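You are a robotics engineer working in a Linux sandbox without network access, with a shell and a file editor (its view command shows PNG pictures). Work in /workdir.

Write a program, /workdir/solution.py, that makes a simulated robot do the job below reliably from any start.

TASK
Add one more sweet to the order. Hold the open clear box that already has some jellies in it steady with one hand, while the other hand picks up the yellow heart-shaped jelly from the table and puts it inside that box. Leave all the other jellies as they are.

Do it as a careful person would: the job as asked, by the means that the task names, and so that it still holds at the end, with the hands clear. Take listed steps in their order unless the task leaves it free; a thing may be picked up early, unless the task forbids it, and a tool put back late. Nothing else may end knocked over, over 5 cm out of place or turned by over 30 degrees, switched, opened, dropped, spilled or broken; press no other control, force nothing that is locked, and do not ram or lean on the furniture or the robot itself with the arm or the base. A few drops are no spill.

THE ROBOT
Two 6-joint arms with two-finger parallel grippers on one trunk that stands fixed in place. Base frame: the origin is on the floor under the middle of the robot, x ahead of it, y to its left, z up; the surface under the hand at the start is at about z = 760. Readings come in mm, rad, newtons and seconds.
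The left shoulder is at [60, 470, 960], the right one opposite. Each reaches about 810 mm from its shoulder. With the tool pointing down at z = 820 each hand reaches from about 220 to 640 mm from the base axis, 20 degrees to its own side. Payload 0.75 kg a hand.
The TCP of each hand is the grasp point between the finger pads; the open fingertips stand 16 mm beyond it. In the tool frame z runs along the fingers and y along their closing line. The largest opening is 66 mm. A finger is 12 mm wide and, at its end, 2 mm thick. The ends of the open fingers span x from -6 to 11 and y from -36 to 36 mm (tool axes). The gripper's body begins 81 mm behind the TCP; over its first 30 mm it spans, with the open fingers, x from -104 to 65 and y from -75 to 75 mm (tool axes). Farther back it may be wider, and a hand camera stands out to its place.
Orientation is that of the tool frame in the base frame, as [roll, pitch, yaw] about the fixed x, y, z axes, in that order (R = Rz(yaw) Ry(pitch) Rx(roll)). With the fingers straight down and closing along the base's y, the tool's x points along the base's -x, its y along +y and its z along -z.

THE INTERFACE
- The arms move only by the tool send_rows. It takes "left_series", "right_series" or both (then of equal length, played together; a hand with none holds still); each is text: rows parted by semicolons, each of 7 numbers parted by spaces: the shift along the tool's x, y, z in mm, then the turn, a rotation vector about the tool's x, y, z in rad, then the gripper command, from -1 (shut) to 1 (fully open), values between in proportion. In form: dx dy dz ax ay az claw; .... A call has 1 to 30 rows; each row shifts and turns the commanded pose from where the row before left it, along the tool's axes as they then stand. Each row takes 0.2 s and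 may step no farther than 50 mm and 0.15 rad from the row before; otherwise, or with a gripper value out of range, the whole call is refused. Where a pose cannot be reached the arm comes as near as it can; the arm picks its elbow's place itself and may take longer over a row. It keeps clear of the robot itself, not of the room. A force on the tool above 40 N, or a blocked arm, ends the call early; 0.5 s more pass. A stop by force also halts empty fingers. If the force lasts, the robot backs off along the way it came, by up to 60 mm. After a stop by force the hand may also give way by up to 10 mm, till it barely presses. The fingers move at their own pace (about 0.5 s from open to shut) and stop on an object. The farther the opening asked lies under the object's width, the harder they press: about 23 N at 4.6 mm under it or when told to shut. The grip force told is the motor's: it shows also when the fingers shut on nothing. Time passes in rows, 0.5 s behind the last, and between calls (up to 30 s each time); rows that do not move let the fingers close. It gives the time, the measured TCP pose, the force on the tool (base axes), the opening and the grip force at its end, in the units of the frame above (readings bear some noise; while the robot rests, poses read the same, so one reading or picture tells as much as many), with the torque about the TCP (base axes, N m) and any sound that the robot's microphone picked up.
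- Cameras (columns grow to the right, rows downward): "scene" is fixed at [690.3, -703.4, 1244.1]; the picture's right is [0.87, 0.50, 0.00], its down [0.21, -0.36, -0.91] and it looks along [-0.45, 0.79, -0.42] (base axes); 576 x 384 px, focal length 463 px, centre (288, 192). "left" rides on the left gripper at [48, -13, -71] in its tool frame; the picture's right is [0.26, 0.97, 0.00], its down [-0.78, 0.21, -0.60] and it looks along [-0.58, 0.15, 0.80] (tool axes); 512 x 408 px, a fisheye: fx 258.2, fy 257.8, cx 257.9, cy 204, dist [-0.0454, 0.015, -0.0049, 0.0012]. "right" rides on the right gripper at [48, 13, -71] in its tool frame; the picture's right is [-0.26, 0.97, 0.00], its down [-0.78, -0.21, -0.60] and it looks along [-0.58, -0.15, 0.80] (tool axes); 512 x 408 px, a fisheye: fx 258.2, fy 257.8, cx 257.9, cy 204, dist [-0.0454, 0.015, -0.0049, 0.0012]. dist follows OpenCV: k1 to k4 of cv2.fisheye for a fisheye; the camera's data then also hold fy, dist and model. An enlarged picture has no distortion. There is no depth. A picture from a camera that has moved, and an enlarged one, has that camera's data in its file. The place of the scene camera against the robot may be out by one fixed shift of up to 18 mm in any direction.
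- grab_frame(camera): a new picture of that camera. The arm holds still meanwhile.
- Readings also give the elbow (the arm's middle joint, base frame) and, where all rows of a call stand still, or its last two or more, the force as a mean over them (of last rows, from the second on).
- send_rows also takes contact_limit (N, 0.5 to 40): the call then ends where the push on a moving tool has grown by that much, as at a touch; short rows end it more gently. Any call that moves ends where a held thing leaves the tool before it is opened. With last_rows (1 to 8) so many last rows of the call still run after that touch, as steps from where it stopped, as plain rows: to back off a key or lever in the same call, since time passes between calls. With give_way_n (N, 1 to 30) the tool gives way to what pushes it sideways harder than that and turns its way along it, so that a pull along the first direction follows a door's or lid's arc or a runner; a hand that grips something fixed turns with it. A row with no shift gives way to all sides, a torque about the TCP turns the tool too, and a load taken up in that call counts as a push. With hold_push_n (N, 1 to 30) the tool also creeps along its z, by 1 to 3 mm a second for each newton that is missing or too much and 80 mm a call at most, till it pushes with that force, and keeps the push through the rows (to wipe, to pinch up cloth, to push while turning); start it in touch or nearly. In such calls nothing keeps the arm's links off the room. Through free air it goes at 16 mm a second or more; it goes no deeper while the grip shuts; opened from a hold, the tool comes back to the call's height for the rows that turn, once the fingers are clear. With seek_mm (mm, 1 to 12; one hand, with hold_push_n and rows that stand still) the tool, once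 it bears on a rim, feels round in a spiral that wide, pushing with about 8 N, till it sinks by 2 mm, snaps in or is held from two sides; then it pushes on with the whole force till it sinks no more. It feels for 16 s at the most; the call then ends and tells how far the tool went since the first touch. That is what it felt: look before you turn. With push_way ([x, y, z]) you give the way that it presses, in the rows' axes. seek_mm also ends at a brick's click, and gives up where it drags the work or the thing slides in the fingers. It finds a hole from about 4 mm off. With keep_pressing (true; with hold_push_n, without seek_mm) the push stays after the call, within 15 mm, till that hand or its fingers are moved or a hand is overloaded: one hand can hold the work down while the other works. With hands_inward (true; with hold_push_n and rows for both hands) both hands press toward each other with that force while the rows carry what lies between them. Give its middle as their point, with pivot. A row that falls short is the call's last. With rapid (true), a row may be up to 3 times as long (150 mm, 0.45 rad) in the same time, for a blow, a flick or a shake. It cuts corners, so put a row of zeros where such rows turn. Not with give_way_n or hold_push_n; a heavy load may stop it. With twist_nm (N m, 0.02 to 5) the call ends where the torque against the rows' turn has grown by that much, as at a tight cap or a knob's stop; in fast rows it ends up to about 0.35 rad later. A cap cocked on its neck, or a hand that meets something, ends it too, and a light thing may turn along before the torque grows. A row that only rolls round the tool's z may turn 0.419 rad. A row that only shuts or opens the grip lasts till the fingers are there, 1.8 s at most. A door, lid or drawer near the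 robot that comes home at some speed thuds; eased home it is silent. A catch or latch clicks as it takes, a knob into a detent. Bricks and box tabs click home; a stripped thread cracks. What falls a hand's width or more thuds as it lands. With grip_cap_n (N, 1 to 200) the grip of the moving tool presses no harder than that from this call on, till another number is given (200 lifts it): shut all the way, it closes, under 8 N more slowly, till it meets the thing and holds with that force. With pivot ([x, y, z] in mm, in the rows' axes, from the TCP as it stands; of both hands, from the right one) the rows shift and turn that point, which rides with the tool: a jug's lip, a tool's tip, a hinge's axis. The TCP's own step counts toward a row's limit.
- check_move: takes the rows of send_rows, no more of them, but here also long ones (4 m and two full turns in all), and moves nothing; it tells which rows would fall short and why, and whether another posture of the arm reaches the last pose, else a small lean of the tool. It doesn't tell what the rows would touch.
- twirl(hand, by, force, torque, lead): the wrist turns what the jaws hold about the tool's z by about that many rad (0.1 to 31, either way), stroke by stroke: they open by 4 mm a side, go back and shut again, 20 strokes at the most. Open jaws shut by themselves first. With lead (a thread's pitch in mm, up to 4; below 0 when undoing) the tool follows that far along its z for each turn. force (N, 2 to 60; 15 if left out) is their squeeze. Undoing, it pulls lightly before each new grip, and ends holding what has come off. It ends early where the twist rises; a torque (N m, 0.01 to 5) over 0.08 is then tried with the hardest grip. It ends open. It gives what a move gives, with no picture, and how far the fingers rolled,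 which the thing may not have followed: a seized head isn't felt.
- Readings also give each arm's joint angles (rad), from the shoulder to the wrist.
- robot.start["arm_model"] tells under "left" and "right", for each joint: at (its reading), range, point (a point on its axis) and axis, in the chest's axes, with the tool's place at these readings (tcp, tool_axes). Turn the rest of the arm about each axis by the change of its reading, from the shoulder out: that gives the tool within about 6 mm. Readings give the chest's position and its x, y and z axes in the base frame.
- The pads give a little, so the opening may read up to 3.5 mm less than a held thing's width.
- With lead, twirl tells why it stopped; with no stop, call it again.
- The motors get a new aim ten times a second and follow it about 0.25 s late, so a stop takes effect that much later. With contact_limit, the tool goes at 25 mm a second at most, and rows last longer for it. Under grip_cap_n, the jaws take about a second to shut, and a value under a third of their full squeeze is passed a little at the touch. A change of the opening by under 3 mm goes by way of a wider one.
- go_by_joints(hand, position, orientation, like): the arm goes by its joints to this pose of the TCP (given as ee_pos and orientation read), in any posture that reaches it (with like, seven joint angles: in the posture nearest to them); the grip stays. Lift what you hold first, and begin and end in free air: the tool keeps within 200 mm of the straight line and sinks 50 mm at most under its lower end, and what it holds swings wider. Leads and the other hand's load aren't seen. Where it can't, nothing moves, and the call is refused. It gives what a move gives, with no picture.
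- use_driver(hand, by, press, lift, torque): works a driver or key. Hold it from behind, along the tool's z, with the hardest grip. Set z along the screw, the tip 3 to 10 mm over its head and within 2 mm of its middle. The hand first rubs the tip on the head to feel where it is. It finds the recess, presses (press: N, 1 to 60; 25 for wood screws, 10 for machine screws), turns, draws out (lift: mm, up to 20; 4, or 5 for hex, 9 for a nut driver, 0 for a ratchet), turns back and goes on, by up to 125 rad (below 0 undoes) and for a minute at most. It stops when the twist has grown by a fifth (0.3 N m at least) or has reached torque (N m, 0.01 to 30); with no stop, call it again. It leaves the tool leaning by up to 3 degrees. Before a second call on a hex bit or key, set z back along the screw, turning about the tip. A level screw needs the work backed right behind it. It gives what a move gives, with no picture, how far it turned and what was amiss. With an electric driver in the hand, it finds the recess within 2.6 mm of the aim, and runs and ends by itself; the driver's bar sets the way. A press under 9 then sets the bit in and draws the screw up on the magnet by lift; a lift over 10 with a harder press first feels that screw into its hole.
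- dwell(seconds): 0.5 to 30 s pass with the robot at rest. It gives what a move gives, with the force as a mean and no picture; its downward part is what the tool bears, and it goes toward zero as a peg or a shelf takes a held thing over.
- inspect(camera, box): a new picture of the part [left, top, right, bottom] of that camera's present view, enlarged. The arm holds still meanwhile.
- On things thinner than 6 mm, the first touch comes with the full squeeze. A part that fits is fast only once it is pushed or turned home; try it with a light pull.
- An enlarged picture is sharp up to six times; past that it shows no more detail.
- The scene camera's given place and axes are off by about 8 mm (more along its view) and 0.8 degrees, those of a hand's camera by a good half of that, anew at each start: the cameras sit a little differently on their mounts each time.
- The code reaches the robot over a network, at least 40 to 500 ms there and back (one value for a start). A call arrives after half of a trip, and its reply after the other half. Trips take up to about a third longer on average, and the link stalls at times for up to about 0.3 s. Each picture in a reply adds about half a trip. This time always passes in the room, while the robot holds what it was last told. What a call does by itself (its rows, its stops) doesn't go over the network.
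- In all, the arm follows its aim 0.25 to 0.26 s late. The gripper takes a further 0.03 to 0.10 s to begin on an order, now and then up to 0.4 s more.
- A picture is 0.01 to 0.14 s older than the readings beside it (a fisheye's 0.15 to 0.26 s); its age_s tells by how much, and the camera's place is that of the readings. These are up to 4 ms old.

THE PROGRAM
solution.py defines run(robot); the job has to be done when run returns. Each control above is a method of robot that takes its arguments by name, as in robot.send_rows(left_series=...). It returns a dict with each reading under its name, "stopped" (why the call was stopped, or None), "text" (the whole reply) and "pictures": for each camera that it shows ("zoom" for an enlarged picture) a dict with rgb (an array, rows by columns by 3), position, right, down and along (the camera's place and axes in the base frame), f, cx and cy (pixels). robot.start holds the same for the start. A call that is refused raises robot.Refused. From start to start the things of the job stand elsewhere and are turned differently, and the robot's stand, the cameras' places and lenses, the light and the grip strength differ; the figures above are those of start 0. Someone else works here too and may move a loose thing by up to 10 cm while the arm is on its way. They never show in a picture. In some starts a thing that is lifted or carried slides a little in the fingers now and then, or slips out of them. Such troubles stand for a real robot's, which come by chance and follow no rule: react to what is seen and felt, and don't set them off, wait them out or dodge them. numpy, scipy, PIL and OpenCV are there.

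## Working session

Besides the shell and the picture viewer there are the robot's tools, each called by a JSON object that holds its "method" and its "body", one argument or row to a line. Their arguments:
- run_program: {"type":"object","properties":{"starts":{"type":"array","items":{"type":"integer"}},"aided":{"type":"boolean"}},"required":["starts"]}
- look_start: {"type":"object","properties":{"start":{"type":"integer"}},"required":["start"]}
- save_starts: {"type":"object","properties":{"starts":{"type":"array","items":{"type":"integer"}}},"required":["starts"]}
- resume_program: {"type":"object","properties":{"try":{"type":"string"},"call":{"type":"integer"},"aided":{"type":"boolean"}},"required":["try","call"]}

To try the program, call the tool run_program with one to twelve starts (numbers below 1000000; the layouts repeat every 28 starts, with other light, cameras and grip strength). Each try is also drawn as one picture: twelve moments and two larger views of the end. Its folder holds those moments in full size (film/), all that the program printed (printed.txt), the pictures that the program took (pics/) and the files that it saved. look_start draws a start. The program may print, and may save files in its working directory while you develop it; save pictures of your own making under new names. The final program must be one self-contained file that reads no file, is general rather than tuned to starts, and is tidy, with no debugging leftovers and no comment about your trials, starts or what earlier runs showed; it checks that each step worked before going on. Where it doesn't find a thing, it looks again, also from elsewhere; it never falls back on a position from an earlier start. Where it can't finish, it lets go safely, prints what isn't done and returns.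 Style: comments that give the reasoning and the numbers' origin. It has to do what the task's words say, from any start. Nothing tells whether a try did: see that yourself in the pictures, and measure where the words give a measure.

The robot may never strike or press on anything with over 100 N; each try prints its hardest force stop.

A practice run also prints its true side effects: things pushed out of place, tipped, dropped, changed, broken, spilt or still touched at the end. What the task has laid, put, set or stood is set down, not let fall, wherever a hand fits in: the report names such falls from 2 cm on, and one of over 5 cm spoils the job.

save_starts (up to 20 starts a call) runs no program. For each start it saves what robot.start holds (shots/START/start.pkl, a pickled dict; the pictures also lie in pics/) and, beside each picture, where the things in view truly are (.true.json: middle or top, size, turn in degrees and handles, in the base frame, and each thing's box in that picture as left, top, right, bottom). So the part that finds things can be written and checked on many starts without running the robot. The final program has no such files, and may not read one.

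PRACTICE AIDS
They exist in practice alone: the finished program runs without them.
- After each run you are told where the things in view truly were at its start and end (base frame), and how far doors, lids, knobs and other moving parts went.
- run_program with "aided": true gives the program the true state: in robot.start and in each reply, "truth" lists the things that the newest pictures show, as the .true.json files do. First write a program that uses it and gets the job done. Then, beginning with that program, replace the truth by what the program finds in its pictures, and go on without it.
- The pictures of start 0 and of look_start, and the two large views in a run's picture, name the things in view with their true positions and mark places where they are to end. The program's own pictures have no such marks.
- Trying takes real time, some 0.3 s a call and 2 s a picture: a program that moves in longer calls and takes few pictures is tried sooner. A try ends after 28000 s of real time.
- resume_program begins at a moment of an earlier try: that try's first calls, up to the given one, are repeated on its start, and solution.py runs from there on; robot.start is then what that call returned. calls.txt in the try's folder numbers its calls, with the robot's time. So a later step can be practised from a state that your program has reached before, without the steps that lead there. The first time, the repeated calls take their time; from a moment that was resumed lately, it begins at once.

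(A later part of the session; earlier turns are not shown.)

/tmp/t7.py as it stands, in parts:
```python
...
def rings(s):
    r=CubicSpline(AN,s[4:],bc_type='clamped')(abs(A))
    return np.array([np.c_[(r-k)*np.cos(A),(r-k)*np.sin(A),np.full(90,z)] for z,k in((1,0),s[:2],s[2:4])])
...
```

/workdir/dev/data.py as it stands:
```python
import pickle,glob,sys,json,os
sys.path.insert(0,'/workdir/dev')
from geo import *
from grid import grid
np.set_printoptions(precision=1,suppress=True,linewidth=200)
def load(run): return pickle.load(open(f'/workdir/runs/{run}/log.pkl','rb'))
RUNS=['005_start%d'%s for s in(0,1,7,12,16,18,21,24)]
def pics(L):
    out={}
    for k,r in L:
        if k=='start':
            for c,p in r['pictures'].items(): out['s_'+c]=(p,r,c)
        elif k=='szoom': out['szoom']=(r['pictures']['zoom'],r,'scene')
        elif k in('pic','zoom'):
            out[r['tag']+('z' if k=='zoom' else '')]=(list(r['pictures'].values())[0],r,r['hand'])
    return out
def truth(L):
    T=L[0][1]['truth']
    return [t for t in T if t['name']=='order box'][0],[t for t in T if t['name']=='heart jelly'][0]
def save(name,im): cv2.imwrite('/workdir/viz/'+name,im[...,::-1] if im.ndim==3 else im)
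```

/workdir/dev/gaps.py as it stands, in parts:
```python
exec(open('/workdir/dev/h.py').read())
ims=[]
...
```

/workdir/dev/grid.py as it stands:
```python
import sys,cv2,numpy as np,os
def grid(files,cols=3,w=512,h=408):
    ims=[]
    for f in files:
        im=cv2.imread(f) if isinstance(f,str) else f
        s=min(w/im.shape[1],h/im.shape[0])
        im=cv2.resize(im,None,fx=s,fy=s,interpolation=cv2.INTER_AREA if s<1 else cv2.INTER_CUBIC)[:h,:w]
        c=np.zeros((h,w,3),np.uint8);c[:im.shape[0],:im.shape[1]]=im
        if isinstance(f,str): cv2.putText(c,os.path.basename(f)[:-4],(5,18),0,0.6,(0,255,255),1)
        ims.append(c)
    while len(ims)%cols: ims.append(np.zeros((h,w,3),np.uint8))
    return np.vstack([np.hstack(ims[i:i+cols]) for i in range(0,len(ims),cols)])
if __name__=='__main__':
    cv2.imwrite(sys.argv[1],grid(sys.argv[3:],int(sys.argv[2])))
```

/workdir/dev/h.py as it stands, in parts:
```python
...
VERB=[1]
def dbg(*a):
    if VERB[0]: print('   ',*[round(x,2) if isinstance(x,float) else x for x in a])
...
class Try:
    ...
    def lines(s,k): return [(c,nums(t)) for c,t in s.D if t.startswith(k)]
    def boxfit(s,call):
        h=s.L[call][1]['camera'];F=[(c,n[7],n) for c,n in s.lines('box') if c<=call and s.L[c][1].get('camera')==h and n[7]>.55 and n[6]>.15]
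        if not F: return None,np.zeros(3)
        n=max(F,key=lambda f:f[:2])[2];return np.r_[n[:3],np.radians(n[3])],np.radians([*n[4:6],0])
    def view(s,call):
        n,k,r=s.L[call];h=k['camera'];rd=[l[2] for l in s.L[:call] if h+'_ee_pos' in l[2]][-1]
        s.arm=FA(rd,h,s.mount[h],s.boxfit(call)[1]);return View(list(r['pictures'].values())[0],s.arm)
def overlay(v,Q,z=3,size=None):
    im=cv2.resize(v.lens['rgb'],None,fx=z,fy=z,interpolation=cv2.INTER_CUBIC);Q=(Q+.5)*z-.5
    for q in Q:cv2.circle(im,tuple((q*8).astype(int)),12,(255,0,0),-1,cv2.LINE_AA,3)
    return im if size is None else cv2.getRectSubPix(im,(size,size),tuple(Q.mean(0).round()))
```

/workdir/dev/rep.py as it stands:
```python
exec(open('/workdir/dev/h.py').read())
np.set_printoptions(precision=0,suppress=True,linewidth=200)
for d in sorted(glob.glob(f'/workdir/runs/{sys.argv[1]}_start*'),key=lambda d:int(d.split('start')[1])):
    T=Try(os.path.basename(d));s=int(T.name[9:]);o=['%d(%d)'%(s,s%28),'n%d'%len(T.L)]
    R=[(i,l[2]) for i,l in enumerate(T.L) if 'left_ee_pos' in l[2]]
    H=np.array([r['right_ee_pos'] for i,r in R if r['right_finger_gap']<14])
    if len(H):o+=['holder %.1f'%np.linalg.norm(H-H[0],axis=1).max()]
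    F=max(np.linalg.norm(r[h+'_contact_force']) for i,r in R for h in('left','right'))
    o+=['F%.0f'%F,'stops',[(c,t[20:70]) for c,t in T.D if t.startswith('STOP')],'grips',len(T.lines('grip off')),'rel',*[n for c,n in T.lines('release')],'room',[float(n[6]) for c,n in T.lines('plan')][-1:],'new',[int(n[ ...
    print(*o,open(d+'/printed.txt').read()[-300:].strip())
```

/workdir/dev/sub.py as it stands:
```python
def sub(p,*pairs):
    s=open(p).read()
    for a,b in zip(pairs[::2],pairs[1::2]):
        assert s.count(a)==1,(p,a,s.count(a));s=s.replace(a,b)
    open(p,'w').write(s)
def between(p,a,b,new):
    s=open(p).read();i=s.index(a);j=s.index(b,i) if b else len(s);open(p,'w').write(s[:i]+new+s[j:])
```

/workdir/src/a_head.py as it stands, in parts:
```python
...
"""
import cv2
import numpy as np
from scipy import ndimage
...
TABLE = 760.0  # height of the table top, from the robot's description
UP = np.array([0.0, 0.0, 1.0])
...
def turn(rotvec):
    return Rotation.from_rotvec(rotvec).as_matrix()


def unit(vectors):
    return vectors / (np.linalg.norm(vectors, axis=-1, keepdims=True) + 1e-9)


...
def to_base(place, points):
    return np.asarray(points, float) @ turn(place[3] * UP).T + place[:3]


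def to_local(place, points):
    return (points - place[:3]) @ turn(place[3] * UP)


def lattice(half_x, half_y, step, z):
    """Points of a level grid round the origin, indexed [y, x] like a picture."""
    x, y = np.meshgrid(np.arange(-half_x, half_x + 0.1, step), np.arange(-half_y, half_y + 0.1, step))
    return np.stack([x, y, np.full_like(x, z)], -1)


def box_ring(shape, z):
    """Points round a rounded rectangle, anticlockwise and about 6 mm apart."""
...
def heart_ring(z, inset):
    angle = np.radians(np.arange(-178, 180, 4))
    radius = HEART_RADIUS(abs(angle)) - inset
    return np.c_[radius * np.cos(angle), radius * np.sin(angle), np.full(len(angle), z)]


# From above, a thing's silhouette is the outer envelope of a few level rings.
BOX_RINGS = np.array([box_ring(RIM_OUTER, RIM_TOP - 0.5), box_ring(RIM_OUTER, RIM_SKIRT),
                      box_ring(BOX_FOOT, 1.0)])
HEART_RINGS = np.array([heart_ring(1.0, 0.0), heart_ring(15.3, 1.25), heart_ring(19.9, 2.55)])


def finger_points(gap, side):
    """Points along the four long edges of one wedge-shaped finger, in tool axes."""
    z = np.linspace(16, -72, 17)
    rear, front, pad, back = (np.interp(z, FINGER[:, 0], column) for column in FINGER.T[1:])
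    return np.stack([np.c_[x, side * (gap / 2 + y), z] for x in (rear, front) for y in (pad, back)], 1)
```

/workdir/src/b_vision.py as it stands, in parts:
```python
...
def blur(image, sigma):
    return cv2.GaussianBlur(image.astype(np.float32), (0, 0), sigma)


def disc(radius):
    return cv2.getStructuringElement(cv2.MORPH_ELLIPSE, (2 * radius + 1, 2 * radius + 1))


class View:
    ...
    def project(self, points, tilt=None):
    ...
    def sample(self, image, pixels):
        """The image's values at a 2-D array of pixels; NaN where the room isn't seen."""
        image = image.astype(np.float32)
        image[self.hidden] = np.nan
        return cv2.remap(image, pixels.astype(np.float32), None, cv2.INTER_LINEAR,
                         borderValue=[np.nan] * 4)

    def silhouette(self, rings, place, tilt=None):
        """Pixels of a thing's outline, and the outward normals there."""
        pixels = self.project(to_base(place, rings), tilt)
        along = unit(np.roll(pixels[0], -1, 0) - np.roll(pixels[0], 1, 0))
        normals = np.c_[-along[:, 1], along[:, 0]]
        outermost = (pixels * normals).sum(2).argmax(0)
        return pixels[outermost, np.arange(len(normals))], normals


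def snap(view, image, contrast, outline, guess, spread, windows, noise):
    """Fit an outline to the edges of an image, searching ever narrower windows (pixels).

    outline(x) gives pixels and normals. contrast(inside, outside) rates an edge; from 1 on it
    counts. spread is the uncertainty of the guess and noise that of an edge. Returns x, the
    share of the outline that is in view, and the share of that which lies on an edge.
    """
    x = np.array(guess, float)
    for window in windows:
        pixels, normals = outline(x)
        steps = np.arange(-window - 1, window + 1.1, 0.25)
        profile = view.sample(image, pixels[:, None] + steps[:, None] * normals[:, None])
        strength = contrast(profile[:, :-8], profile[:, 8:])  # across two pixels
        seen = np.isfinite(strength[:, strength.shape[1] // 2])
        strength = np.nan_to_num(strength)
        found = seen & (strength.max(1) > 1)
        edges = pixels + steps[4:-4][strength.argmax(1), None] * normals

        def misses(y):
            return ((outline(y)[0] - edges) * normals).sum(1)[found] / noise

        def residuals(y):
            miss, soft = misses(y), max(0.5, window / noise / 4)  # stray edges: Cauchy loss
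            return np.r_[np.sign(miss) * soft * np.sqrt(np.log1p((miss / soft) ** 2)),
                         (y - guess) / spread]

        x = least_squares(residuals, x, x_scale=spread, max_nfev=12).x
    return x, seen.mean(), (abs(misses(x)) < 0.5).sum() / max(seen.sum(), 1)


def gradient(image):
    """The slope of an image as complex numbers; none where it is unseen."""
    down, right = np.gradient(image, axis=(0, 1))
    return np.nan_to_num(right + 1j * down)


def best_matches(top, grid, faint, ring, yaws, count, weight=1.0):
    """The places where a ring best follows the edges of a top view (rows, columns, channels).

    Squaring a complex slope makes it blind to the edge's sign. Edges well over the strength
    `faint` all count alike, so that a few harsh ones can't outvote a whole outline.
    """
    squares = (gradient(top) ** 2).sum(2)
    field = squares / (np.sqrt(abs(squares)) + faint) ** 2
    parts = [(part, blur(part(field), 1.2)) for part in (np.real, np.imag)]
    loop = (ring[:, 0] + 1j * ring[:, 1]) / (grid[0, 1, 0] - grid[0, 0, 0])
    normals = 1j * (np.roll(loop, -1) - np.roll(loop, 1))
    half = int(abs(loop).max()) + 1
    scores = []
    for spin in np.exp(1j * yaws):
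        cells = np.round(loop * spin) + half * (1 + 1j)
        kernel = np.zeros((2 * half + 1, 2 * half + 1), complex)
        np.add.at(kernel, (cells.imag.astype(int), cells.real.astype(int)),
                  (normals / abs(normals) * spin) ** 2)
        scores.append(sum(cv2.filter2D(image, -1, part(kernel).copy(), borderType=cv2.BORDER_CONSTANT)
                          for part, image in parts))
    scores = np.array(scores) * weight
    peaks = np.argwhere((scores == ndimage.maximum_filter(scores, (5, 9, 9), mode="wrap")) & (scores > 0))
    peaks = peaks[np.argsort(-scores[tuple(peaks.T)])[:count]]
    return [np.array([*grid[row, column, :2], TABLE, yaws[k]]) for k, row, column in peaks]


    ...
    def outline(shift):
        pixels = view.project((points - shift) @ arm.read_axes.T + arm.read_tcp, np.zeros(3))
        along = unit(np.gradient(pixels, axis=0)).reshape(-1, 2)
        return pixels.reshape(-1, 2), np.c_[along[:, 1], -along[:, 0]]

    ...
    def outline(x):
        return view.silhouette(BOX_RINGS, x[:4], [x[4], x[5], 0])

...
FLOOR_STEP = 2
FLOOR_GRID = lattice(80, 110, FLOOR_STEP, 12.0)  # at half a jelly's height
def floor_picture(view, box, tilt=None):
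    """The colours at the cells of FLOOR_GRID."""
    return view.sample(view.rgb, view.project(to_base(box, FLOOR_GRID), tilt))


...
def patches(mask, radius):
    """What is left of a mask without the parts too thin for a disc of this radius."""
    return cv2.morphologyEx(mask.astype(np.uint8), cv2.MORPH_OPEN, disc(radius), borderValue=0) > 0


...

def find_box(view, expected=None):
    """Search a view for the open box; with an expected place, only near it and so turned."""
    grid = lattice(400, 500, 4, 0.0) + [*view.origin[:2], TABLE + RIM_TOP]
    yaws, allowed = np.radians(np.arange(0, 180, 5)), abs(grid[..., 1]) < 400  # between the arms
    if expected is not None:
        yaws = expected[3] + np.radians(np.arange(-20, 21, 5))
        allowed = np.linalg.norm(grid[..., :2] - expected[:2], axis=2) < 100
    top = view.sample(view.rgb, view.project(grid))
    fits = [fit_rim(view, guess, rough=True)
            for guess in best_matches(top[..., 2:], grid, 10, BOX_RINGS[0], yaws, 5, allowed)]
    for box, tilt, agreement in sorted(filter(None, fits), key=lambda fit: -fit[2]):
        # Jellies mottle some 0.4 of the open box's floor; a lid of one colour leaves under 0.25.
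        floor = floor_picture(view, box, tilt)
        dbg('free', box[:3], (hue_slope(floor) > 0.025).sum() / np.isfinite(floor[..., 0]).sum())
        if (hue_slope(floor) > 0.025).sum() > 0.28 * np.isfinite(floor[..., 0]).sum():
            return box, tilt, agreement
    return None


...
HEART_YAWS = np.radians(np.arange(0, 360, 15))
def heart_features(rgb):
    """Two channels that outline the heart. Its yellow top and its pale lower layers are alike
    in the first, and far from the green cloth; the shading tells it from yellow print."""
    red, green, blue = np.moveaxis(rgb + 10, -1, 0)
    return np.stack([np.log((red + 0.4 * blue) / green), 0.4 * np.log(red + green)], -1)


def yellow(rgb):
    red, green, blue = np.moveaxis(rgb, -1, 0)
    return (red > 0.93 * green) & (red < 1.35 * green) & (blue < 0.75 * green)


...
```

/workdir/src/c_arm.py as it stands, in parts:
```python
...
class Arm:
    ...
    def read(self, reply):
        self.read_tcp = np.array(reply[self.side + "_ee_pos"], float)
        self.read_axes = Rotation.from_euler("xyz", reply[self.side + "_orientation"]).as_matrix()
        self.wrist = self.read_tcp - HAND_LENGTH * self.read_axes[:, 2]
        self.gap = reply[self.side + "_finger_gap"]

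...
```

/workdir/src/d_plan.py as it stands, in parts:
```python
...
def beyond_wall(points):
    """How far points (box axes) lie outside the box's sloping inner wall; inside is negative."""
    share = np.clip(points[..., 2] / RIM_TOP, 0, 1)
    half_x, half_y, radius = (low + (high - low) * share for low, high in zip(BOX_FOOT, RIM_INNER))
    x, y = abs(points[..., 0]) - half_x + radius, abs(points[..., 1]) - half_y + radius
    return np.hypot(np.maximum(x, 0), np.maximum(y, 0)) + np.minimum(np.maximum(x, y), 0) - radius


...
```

View /workdir/viz/a.png

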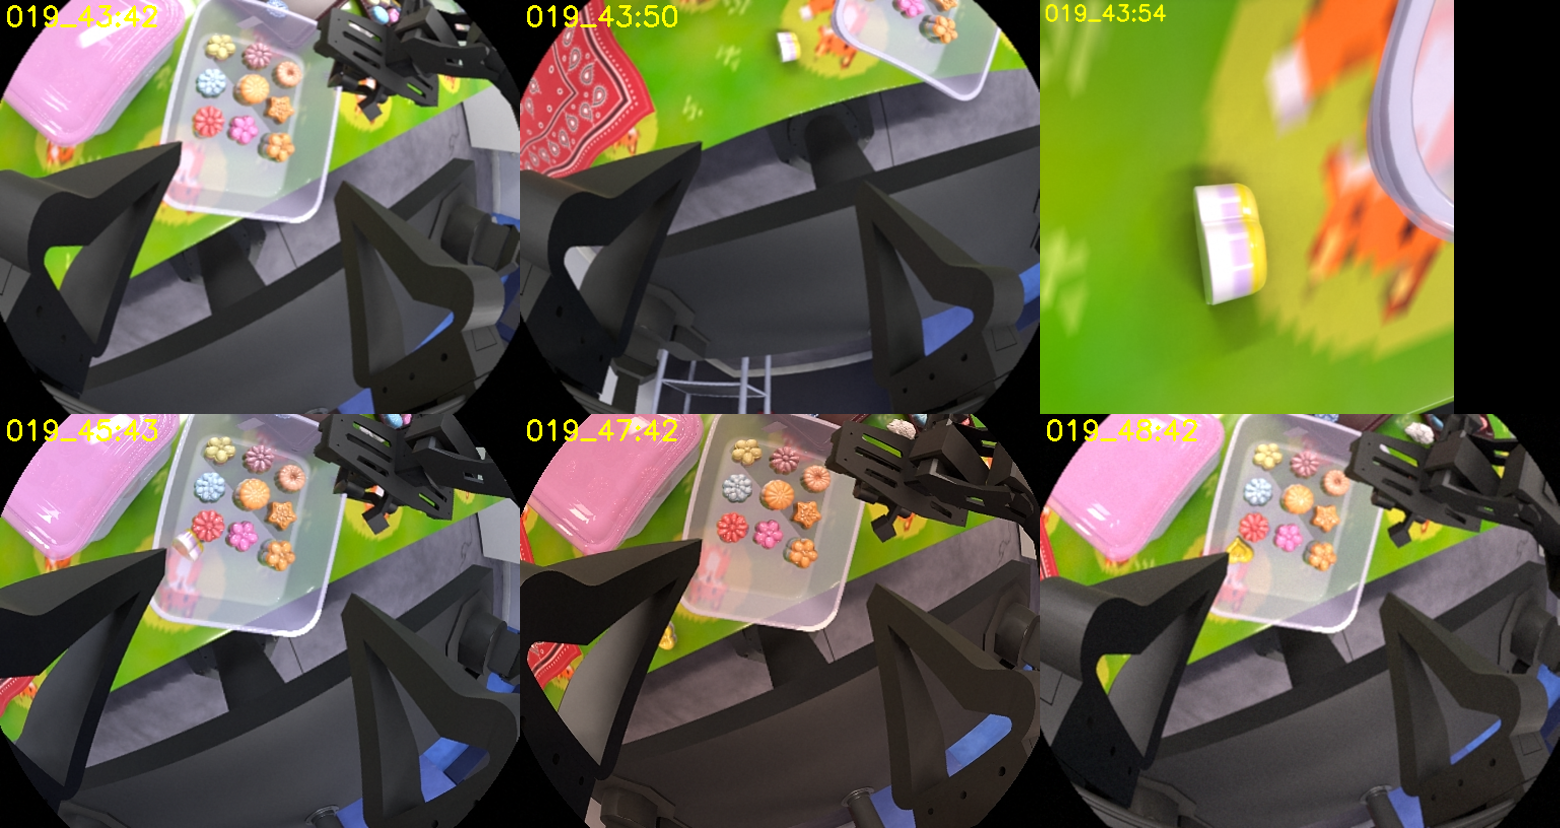

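```bash
cd /workdir && cat > dev/pairs.py <<'EOF'
exec(open('/workdir/dev/h.py').read())
VERB[0]=0
out=[]
for d in sorted(glob.glob('/workdir/runs/01[3-9]_start*')+glob.glob('/workdir/runs/0[2-9]?_start*')):
    try: T=Try(os.path.basename(d))
    except Exception as e: continue
    cs=sorted({c for c,_ in T.lines('free') if T.L[c][1].get('camera')=='left'})
    news=[c for c,_ in T.lines('new area')]
    if not news: continue
    tops={}
    for c in cs:
        try:
            v=T.view(c);box,tilt=T.boxfit(c)
        except Exception as e: continue
        if to_local(box,np.array([60,470,960.]))[1]<0: box[3]+=np.pi
        tops[c]=floor_picture(v,box,tilt)
    h=[c for c,_ in T.lines('heart')]
    if not h: continue
    b=[c for c in tops if c<h[0]]
    if not b: continue
    rel=[c for c,_ in T.lines('release')]
    for c in news:
        if c in tops: out.append((T.name,c,any(r<c for r in rel),tops[b[-1]],tops[c]))
pickle.dump(out,open('/workdir/dev/pairs.pkl','wb'));print(len(out),[(o[0],o[1],o[2]) for o in out if not o[2]])
EOF
python dev/pairs.py
cat > dev/t_diff.py <<'EOF'
exec(open('/workdir/dev/h.py').read())
P=pickle.load(open('/workdir/dev/pairs.pkl','rb'))
def change(before,now):
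    b,n=np.log(before+20),np.log(now+20)
    n=n-np.nanmedian(n-b,(0,1))
    d=np.min([np.linalg.norm(n-np.roll(b,(i,j),(0,1)),axis=2) for i in range(-2,3) for j in range(-2,3)],0)
    return np.nan_to_num(d)
ims=[]
for n,c,rel,b,a in P:
    d=change(b,a);o=[]
    for th in (.08,.12,.16):
        m=cv2.morphologyEx((d>th).astype(np.uint8),cv2.MORPH_CLOSE,disc(2))
        o+=[int(patches(m,3).sum()*4), int(ndimage.uniform_filter((d>th)*1.,21).max()*21*21*4)]
    print(n,c,rel,o)
    if n[:3]=='019':
        im=np.hstack([np.nan_to_num(b),np.nan_to_num(a),np.repeat(np.clip(d*800,0,255)[...,None],3,2)]).astype(np.uint8)[::-1]
        im=cv2.resize(im,None,fx=2,fy=2);cv2.putText(im,f'{n[9:]}:{c}',(5,200),0,.7,(0,0,0),2);ims.append(im)
save('a.png',tile(ims,3,486,222))
EOF
python dev/t_diff.py
```

```text
32 [('019_start41', 50, False), ('019_start42', 43, False), ('019_start43', 42, False), ('019_start44', 42, False), ('019_start45', 43, False), ('019_start46', 41, False), ('019_start47', 42, False), ('019_start48', 42, False)]
013_start11 53 True [1592, 1380, 1356, 1307, 1272, 1284]
013_start15 55 True [2036, 1440, 1800, 1360, 1588, 1312]
013_start21 62 True [2372, 1384, 1876, 1332, 1428, 1236]
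013_start28 57 True [1680, 1452, 1480, 1396, 1376, 1348]
013_start29 56 True [1760, 1452, 1420, 1320, 1248, 1268]
013_start30 57 True [1384, 1404, 1260, 1288, 1220, 1236]
013_start31 56 True [1628, 1280, 1384, 1252, 1172, 1216]
013_start5 56 True [1824, 1368, 1284, 1312, 1252, 1276]
018_start105 67 True [2908, 1604, 1668, 1420, 1252, 1240]
018_start109 57 True [4140, 1320, 2128, 1264, 1224, 1248]
018_start119 54 True [1560, 1440, 1332, 1352, 1272, 1296]
018_start32 53 True [1616, 1460, 1424, 1360, 1324, 1300]
018_start33 68 True [1424, 1404, 1328, 1352, 1276, 1300]
018_start34 60 True [2016, 1428, 1440, 1324, 1264, 1288]
018_start35 63 True [2200, 1567, 1720, 1387, 1272, 1308]
018_start36 55 True [1368, 1376, 1312, 1320, 1244, 1272]
018_start37 54 True [1864, 1516, 1352, 1372, 1300, 1307]
018_start38 56 True [1508, 1408, 1344, 1344, 1292, 1304]
018_start39 53 True [1664, 1456, 1360, 1340, 1332, 1300]
018_start40 55 True [2284, 1336, 1296, 1288, 1228, 1244]
019_start41 50 False [0, 220, 0, 123, 0, 96]
019_start41 109 True [1576, 1516, 1348, 1372, 1292, 1300]
019_start42 43 False [468, 1136, 460, 1024, 160, 840]
019_start42 77 True [2420, 1512, 1840, 1379, 1704, 1332]
019_start43 42 False [180, 360, 0, 264, 0, 199]
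019_start44 42 False [4588, 963, 0, 131, 0, 8]
019_start44 77 True [1560, 1431, 1324, 1336, 1252, 1272]
019_start45 43 False [1592, 999, 940, 895, 828, 795]
019_start46 41 False [0, 476, 0, 368, 0, 308]
019_start46 75 True [1484, 1444, 1376, 1399, 1308, 1328]
019_start47 42 False [1060, 648, 376, 543, 168, 475]
019_start48 42 False [1360, 1219, 1120, 1092, 1040, 1044]
```

View /workdir/viz/a.png

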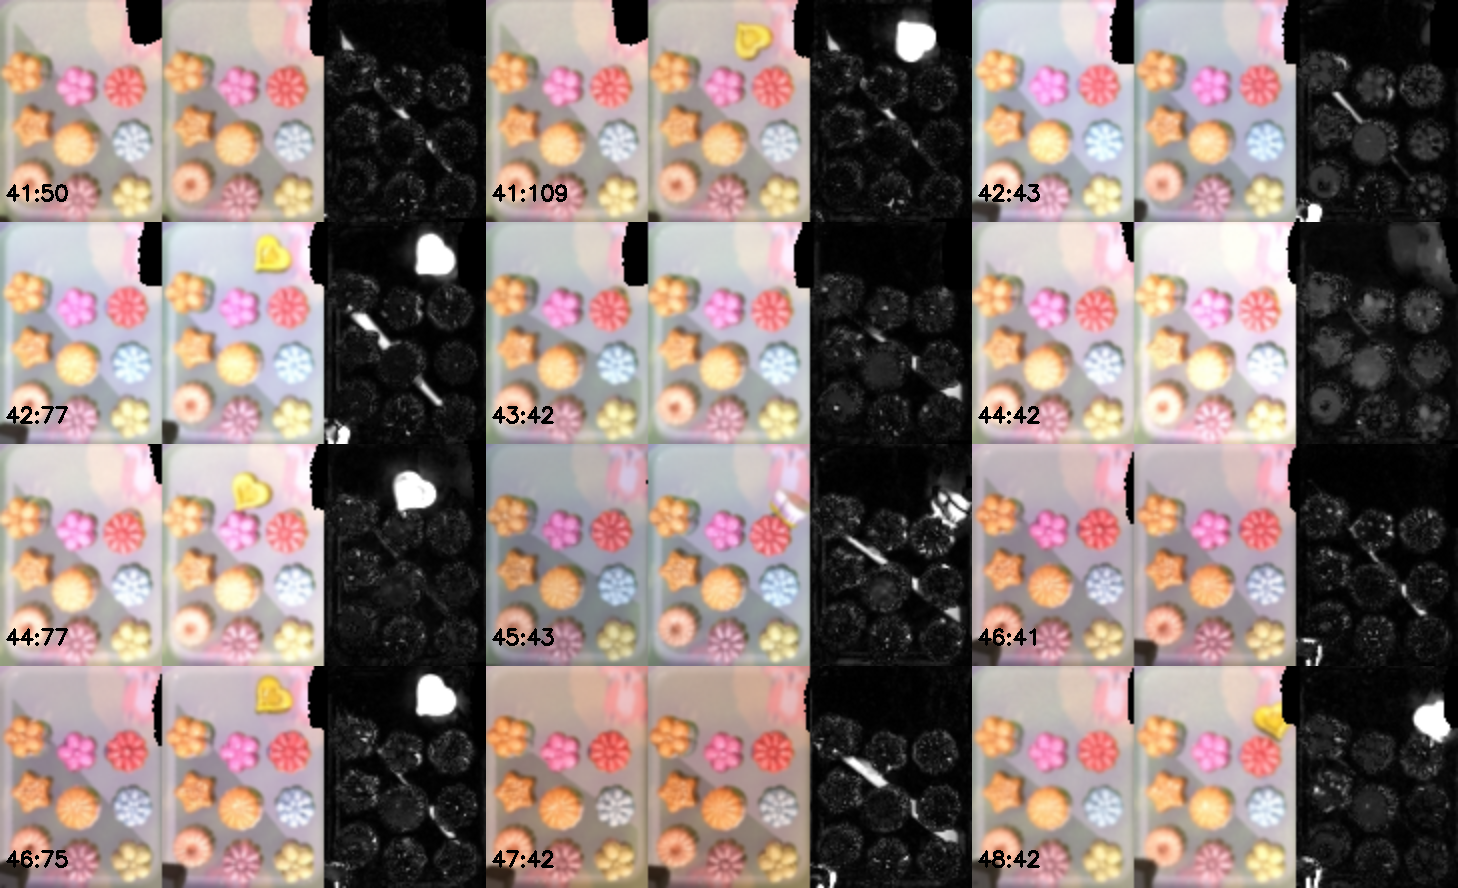

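```bash
cd /workdir && cat > dev/t_diff.py <<'EOF'
exec(open('/workdir/dev/h.py').read())
P=pickle.load(open('/workdir/dev/pairs.pkl','rb'))
def change(before,now):
    b,n=np.log(before+20),np.log(now+20)
    b,n=b-.8*b.mean(2,keepdims=True),n-.8*n.mean(2,keepdims=True)
    n=n-np.nanmedian(n-b,(0,1))
    d=np.min([np.linalg.norm(n-np.roll(b,(i,j),(0,1)),axis=2) for i in range(-1,2) for j in range(-1,2)],0)
    return np.nan_to_num(d)
ims=[]
for n,c,rel,b,a in P:
    d=change(b,a);o=[]
    for th in (.05,.07,.1):
        o+=[int(ndimage.uniform_filter((d>th)[25:]*1.,21,mode='constant').max()*21*21*4)]
    print(n,c,rel,o)
    if n[:3]=='019':
        im=np.hstack([np.nan_to_num(b),np.nan_to_num(a),np.repeat(np.clip(d*1600,0,255)[...,None],3,2)]).astype(np.uint8)[::-1]
        im=cv2.resize(im,None,fx=2,fy=2);cv2.putText(im,f'{n[9:]}:{c}',(5,200),0,.7,(0,0,0),2);ims.append(im)
save('a.png',tile(ims,3,486,222))
EOF
python dev/t_diff.py | tail -16
```

```text
018_start37 54 True [1468, 1296, 1212]
018_start38 56 True [1356, 1292, 1248]
018_start39 53 True [1396, 1328, 1264]
018_start40 55 True [1340, 1300, 1200]
019_start41 50 False [232, 112, 4]
019_start41 109 True [1456, 1288, 1239]
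019_start42 43 False [272, 52, 0]
019_start42 77 True [1404, 1307, 1248]
019_start43 42 False [220, 144, 28]
019_start44 42 False [955, 416, 64]
019_start44 77 True [1424, 1328, 1276]
019_start45 43 False [1083, 852, 556]
019_start46 41 False [235, 84, 8]
019_start46 75 True [1372, 1295, 1236]
019_start47 42 False [667, 375, 16]
019_start48 42 False [1264, 1172, 1092]
```

```bash
cd /workdir && python dev/rep.py 018 | cut -c1-150; for s in 32 33 34 35 36 37 38 39 40 105 109 119; do echo $s $(grep -h '\] plan' runs/018_start$s/dbg.txt | sed 's/.*\] \(-\?[0-9.]*\) \[.*\[.*/\1/') '|' $(grep -h '\] grip [0-3]' runs/018_start$s/dbg.txt | awk '{printf "%s:%d ", $3, $5}'); done
```

```text
32(4) n60 holder 1.8 F30 stops [] grips 1 rel [ 7. 62. 28.] room [1.04] new [1660] 
33(5) n75 holder 0.7 F37 stops [] grips 1 rel [16. 66. 24.] room [3.06] new [1800] 
34(6) n67 holder 4.6 F37 stops [] grips 1 rel [13. 65. 23.] room [0.06] new [1708] 
35(7) n70 holder 1.1 F31 stops [] grips 1 rel [24. 77. 16.] room [3.54] new [2412] 
36(8) n62 holder 1.4 F32 stops [] grips 1 rel [17. 67. 18.] room [2.12] new [1780] 
37(9) n61 holder 1.7 F33 stops [] grips 1 rel [27. 73. 20.] room [5.46] new [2132] 
38(10) n63 holder 1.9 F33 stops [] grips 1 rel [12. 64. 26.] room [1.51] new [1708] 
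39(11) n60 holder 1.3 F31 stops [] grips 1 rel [12. 63. 27.] room [1.9] new [1612] 
40(12) n62 holder 1.3 F35 stops [] grips 1 rel [15. 63. 20.] room [1.99] new [1628] 
105(21) n77 holder 61.3 F36 stops [] grips 1 rel [12. 63. 35.] room [-1.04] new [1536] 
109(25) n65 holder 1.2 F35 stops [] grips 1 rel [20. 65. 21.] room [2.76] new [1664] 
119(7) n61 holder 1.9 F31 stops [] grips 1 rel [25. 75. 17.] room [5.41] new [2220] 
32 1.04 1.04 | 0:64 1:91 2:94 3:88
33 3.48 3.19 3.06 | 1:37 2:8 3:15
34 1.36 0.06 | 0:70 2:71 3:33
35 4.39 3.54 | 0:5 1:-1 2:5 3:-2
36 3.28 2.12 | 1:1 2:8 3:1
37 4.39 5.46 | 0:-4 1:-8 2:5 3:-8
38 1.56 1.51 | 0:19 1:29 2:48 3:10
39 1.86 1.9 | 0:59 1:90 3:88
40 3.18 1.99 | 0:29 1:15 2:8 3:12
105 -12.93 -7.51 -5.18 -3.06 -2.08 0.01 -1.16 -1.04 | 0:16 1:8 2:25
109 2.65 2.76 | 0:60 1:41 2:32 3:71
119 4.03 5.41 | 0:7 1:-8 2:2 3:-8
```

```bash
cd /workdir && cp -r src src_v2 && cat > /tmp/e.py <<'EOF'
exec(open('dev/sub.py').read())
sub('src/a_head.py','''# From above, a thing's silhouette''','''def standing_rings(down):
    """Level slices, the widest first, of the heart stood on its edge with the side at this angle
    from its point downward. Its faces look along x."""
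    depth, across, _ = (heart_ring(0.0, 1.0) @ turn(down * UP)).T
    across -= (across.min() + across.max()) / 2
    spans = {z: across[abs(depth.max() - depth - z) < 2] for z in (13, 4, 22, 30, 35)}
    return np.array([box_ring((10, np.ptp(span) / 2, 2), z) + [0, span.min() + np.ptp(span) / 2, 0]
                     for z, span in spans.items()])


# From above, a thing's silhouette''',
'''heart_ring(19.9, 2.55)])
''','''heart_ring(19.9, 2.55)])

# The ways that the heart can lie, each with its grips: the middle between the pads, and the
# tool's yaw. Flat, it is narrowest (38 mm) with one pad on a flank and one on the opposite lobe.
# After a fall it may also stand on a flank or on both lobes.
Lie = namedtuple("Lie", "rings grips")
FLAT = Lie(HEART_RINGS, [(np.array([-0.8, y, 11.0]), np.radians(yaw))
                         for y, yaw in ((-2.9, 135), (2.9, -135), (-2.9, -45), (2.9, 45))])
STANDING = [Lie(standing_rings(down), [(11 * UP, yaw) for yaw in np.radians([0, 90, 180, 270])])
            for down in np.radians([45, 180])]
''','import cv2\n','from collections import namedtuple\n\nimport cv2\n')
EOF
python /tmp/e.py; cat > dev/t_st.py <<'EOF'
exec(open('/workdir/dev/h.py').read())
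for l in STANDING: print(np.c_[l.rings.min(1),l.rings.max(1)].round(1))
T=Try('019_43');print([(i,l[0]) for i,l in enumerate(T.L) if i>40 and l[0]!='send_rows'])
EOF
python dev/t_st.py; cat runs/019_start43/printed.txt; cat dev/data.py
```

```text
[[-10.  -17.9  13.   10.   18.5  13. ]
 [-10.  -18.5   4.   10.   16.1   4. ]
 [-10.  -18.1  22.   10.   15.7  22. ]
 [-10.  -17.1  30.   10.    6.2  30. ]
 [-10.  -14.   35.   10.    3.4  35. ]]
[[-10.  -20.6  13.   10.   20.6  13. ]
 [-10.  -18.2   4.   10.   18.2   4. ]
 [-10.  -17.7  22.   10.   17.7  22. ]
 [-10.   -9.6  30.   10.    9.6  30. ]
 [-10.   -4.4  35.   10.    4.4  35. ]]
[(42, 'grab_frame'), (44, 'grab_frame'), (45, 'inspect'), (46, 'inspect'), (47, 'inspect'), (48, 'inspect'), (50, 'grab_frame'), (51, 'inspect'), (52, 'inspect'), (53, 'inspect'), (54, 'inspect'), (56, 'grab_frame'), (57, 'inspect'), (58, 'inspect'), (59, 'inspect'), (60, 'inspect'), (62, 'grab_frame'), (63, 'inspect'), (64, 'inspect'), (65, 'inspect'), (66, 'inspect'), (68, 'grab_frame'), (69, 'inspect'), (70, 'inspect'), (71, 'inspect'), (72, 'inspect'), (75, 'grab_frame'), (76, 'inspect'), (77, 'inspect'), (78, 'inspect'), (79, 'inspect')]
Not done: the heart is not in the box, because the yellow heart wasn't found on the table.
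import pickle,glob,sys,json,os
sys.path.insert(0,'/workdir/dev')
from geo import *
from grid import grid
np.set_printoptions(precision=1,suppress=True,linewidth=200)
def load(run): return pickle.load(open(f'/workdir/runs/{run}/log.pkl','rb'))
RUNS=['005_start%d'%s for s in(0,1,7,12,16,18,21,24)]
def pics(L):
    out={}
    for k,r in L:
        if k=='start':
            for c,p in r['pictures'].items(): out['s_'+c]=(p,r,c)
        elif k=='szoom': out['szoom']=(r['pictures']['zoom'],r,'scene')
        elif k in('pic','zoom'):
            out[r['tag']+('z' if k=='zoom' else '')]=(list(r['pictures'].values())[0],r,r['hand'])
    return out
def truth(L):
    T=L[0][1]['truth']
    return [t for t in T if t['name']=='order box'][0],[t for t in T if t['name']=='heart jelly'][0]
def save(name,im): cv2.imwrite('/workdir/viz/'+name,im[...,::-1] if im.ndim==3 else im)
```

```bash
cd /workdir && cat > /tmp/e.py <<'EOF'
exec(open('dev/sub.py').read())
sub('src/a_head.py','''# From above, a thing's silhouette is the outer envelope of a few level rings.
''','''def envelope(loops):
    """Points on the outer envelope of flat loops that run side by side, and the normals there."""
    along = unit(np.roll(loops[0], -1, 0) - np.roll(loops[0], 1, 0))
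    normals = np.c_[-along[:, 1], along[:, 0]]
    normals *= np.sign((normals * (loops[0] - loops[0].mean(0))).sum())  # outward
    outermost = (loops * normals).sum(2).argmax(0)
    return loops[outermost, np.arange(len(normals))], normals


# From above, a thing's silhouette is the outer envelope of a few level rings.
''')
p='src/b_vision.py'
between(p,'''        pixels = self.project(to_base(place, rings), tilt)''','''

def snap''','''        return envelope(self.project(to_base(place, rings), tilt))
''')
between(p,'def best_matches','''    scores = np.array(scores) * weight''','''def best_matches(view, top, grid, faint, rings, yaws, count, weight=1.0):
    """The places where a thing's outline best follows the edges of a top view: the channels of
    a view, sampled on a level grid.

    Squaring a complex slope makes it blind to the edge's sign. Edges well over the strength
    `faint` all count alike, so that a few harsh ones can't outvote a whole outline.
    """
    squares = (gradient(top) ** 2).sum(2)
    field = squares / (np.sqrt(abs(squares)) + faint) ** 2
    parts = [(part, blur(part(field), 1.2)) for part in (np.real, np.imag)]
    sight = grid.mean((0, 1)) - view.origin
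    parallax = (rings[..., 2:] + TABLE - grid[0, 0, 2]) * sight[:2] / sight[2]
    scores = []
    for yaw in yaws:
        loop, normals = envelope((rings @ turn(yaw * UP).T)[..., :2] - parallax)
        cells = np.round(loop / (grid[0, 1, 0] - grid[0, 0, 0])).astype(int)
        half = abs(cells).max()
        kernel = np.zeros((2 * half + 1, 2 * half + 1), complex)
        np.add.at(kernel, (cells[:, 1] + half, cells[:, 0] + half), (normals @ [1, 1j]) ** 2)
        scores.append(sum(cv2.filter2D(image, -1, part(kernel).copy(), borderType=cv2.BORDER_CONSTANT)
                          for part, image in parts))
''')
sub(p,'best_matches(top[..., 2:], grid, 10, BOX_RINGS[0], yaws, 5, allowed)','best_matches(view, top[..., 2:], grid, 10, BOX_RINGS[:1], yaws, 5, allowed)',
'''def find_box(''','''def changed_area(before, now):
    """The most mm2 whose colour differs between two floor pictures, in any square of the heart's
    size. Brightness counts only a fifth, so that shadows don't; the pictures may be a cell apart."""
    before, now = (shade - 0.8 * shade.mean(2, keepdims=True) for shade in np.log([before + 20, now + 20]))
    now -= np.nanmedian(now - before, (0, 1))
    change = np.min([np.linalg.norm(now - np.roll(before, (down, right), (0, 1)), axis=2)
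                     for down in (-1, 0, 1) for right in (-1, 0, 1)], 0)
    changed = (change > 0.1) & (FLOOR_GRID[..., 1] > -60)  # the holding hand shows at the far end
    return ndimage.uniform_filter(changed * 42.0 ** 2, 42 // FLOOR_STEP, mode="constant").max()


def find_box(''')
between(p,'def yellow(rgb)',None,'''def heart_colours(rgb):
    """Where the colour may be the heart's (white, lilac or yellow), and where it is yellow."""
    red, green, blue = np.moveaxis(rgb, -1, 0)
    possible = (red > 0.93 * green) & (red < 1.35 * green)
    return possible, possible & (blue < 0.75 * green)


def heart_candidates(view, lie, allowed):
    """Likely places of the heart in a wide view; allowed(points) says where to consider."""
    grid = lattice(300, 300, 2, 0.0) + [*view.origin[:2], TABLE + 12]
    top = view.sample(view.rgb, view.project(grid))
    possible, yellow = heart_colours(top)
    weight = allowed(grid) * blur(possible, 4) * (1 + blur(yellow, 4))
    places = []
    for place in best_matches(view, heart_features(top), grid, 0.04, lie.rings, HEART_YAWS, 40, weight):
        if all(np.linalg.norm(place[:2] - other[:2]) > 30 for other in places):
            places.append(place)
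    return places[:4]


def fit_heart(view, lie, guess):
    """(place, agreement, yellow share) of a heart within 30 mm of the guess in a close view."""
    grid = lattice(52, 52, 1, 0.0) + [*guess[:2], TABLE + 12]
    features = heart_features(view.rgb)
    per_mm = view.lens["f"] / np.linalg.norm(view.origin - guess[:3])
    top = view.sample(blur(features, per_mm / 3), view.project(grid + (guess[2] - TABLE) * UP))

    def contrast(inside, outside):
        return np.linalg.norm(inside - outside, axis=-1) / 0.035

    fits = []
    for start in best_matches(view, top, grid, 0.03, lie.rings, HEART_YAWS, 4):
        start[2] = guess[2]
        fits.append(snap(view, features, contrast, lambda x: view.silhouette(lie.rings, x), start,
                         np.array([5, 5, 3, 0.3]), per_mm * np.array([4, 3, 2, 2]), 1.3 * per_mm))
    place, seen, agreement = max(fits, key=lambda fit: fit[1] * fit[2], default=(guess, 0, 0))
    face = view.sample(view.rgb, view.project(lattice(10, 10, 1, 20.0) + place[:3]))
    dbg('heart', place[:3], np.degrees(place[3]), seen, agreement, *[c.mean() for c in heart_colours(face)], np.array([100*f[2] for f in fits]))
    return place, agreement * (seen > 0.7), heart_colours(face)[1].mean()


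''')
EOF
python /tmp/e.py; cat > dev/t_st.py <<'EOF'
exec(open('/workdir/dev/h.py').read())
T=Try('019_43');ims=[]
box=T.boxfit(42)[0]
for c in (44,50,56):
    v=T.view(c)
    for l in [FLAT]+STANDING[:1]: print(c,np.array(heart_candidates(v,l,lambda p:beyond_wall(to_local(box,p))>12))[:,:2].tolist())
for c in (44,50,54):
    v=T.view(c)
    for l in [FLAT]+STANDING:
        pl,a,y=fit_heart(v,l,np.array([372,40,760.,0]))
        Q=v.silhouette(l.rings,pl)[0];z=200/np.ptp(Q,axis=0).max();ims.append(overlay(v,Q,z,360))
save('a.png',tile(ims,3,360,360))
EOF
python dev/t_st.py
```

```text
44 [[370.3761111787418, 30.651952174337566], [408.3761111787418, 18.651952174337566], [182.37611117874178, 138.65195217433757], [324.3761111787418, -37.348047825662434]]
44 [[324.3761111787418, -33.348047825662434], [394.3761111787418, 2.6519521743375662], [364.3761111787418, 34.651952174337566], [338.3761111787418, 12.651952174337566]]
50 [[360.63832076439513, 255.95285740581812], [368.63832076439513, 29.952857405818108], [330.63832076439513, -8.047142594181892], [182.63832076439513, 87.95285740581811]]
50 [[372.63832076439513, 33.95285740581811], [364.63832076439513, 253.95285740581812], [322.63832076439513, -42.04714259418189], [332.63832076439513, -4.047142594181892]]
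56 [[345.2967929888996, 349.296387469304], [353.2967929888996, 277.296387469304], [325.2967929888996, 21.296387469304022], [329.2967929888996, 297.296387469304]]
56 [[357.2967929888996, 275.296387469304], [345.2967929888996, 351.296387469304], [387.2967929888996, 21.296387469304022], [333.2967929888996, 31.296387469304022]]
    heart [365.4  38.8 758.6] 259.25 1.0 0.37 0.99 0.18 [36.7 34.4 35.6 25.6]
    heart [369.4  45.6 758.6] 257.5 1.0 0.73 0.71 0.0 [72.6 35.5 25.  46. ]
    heart [367.6  45.6 757.4] 77.16 1.0 0.7 0.68 0.0 [70.2 70.2 33.1 33.1]
    heart [370.9  31.2 758.8] 253.51 1.0 0.36 1.0 0.34 [34.4 27.8 35.6 28.9]
    heart [372.5  38.  759.1] 259.23 1.0 0.42 0.81 0.02 [41.9 28.2 31.5 41.1]
    heart [364.   26.4 760.2] 347.02 1.0 0.4 1.0 0.65 [35.5 35.5 40.3 40.3]
    heart [368.7  36.9 760.6] 215.25 1.0 0.44 0.87 0.08 [24.4 35.6 44.4 23.3]
    heart [371.3  33.3 763.1] 80.23 1.0 0.55 0.98 0.22 [52.4 54.8 38.7 17.7]
    heart [370.3  37.1 755.4] 72.66 1.0 0.48 0.84 0.04 [47.6 47.6 25.8 25.8]
```

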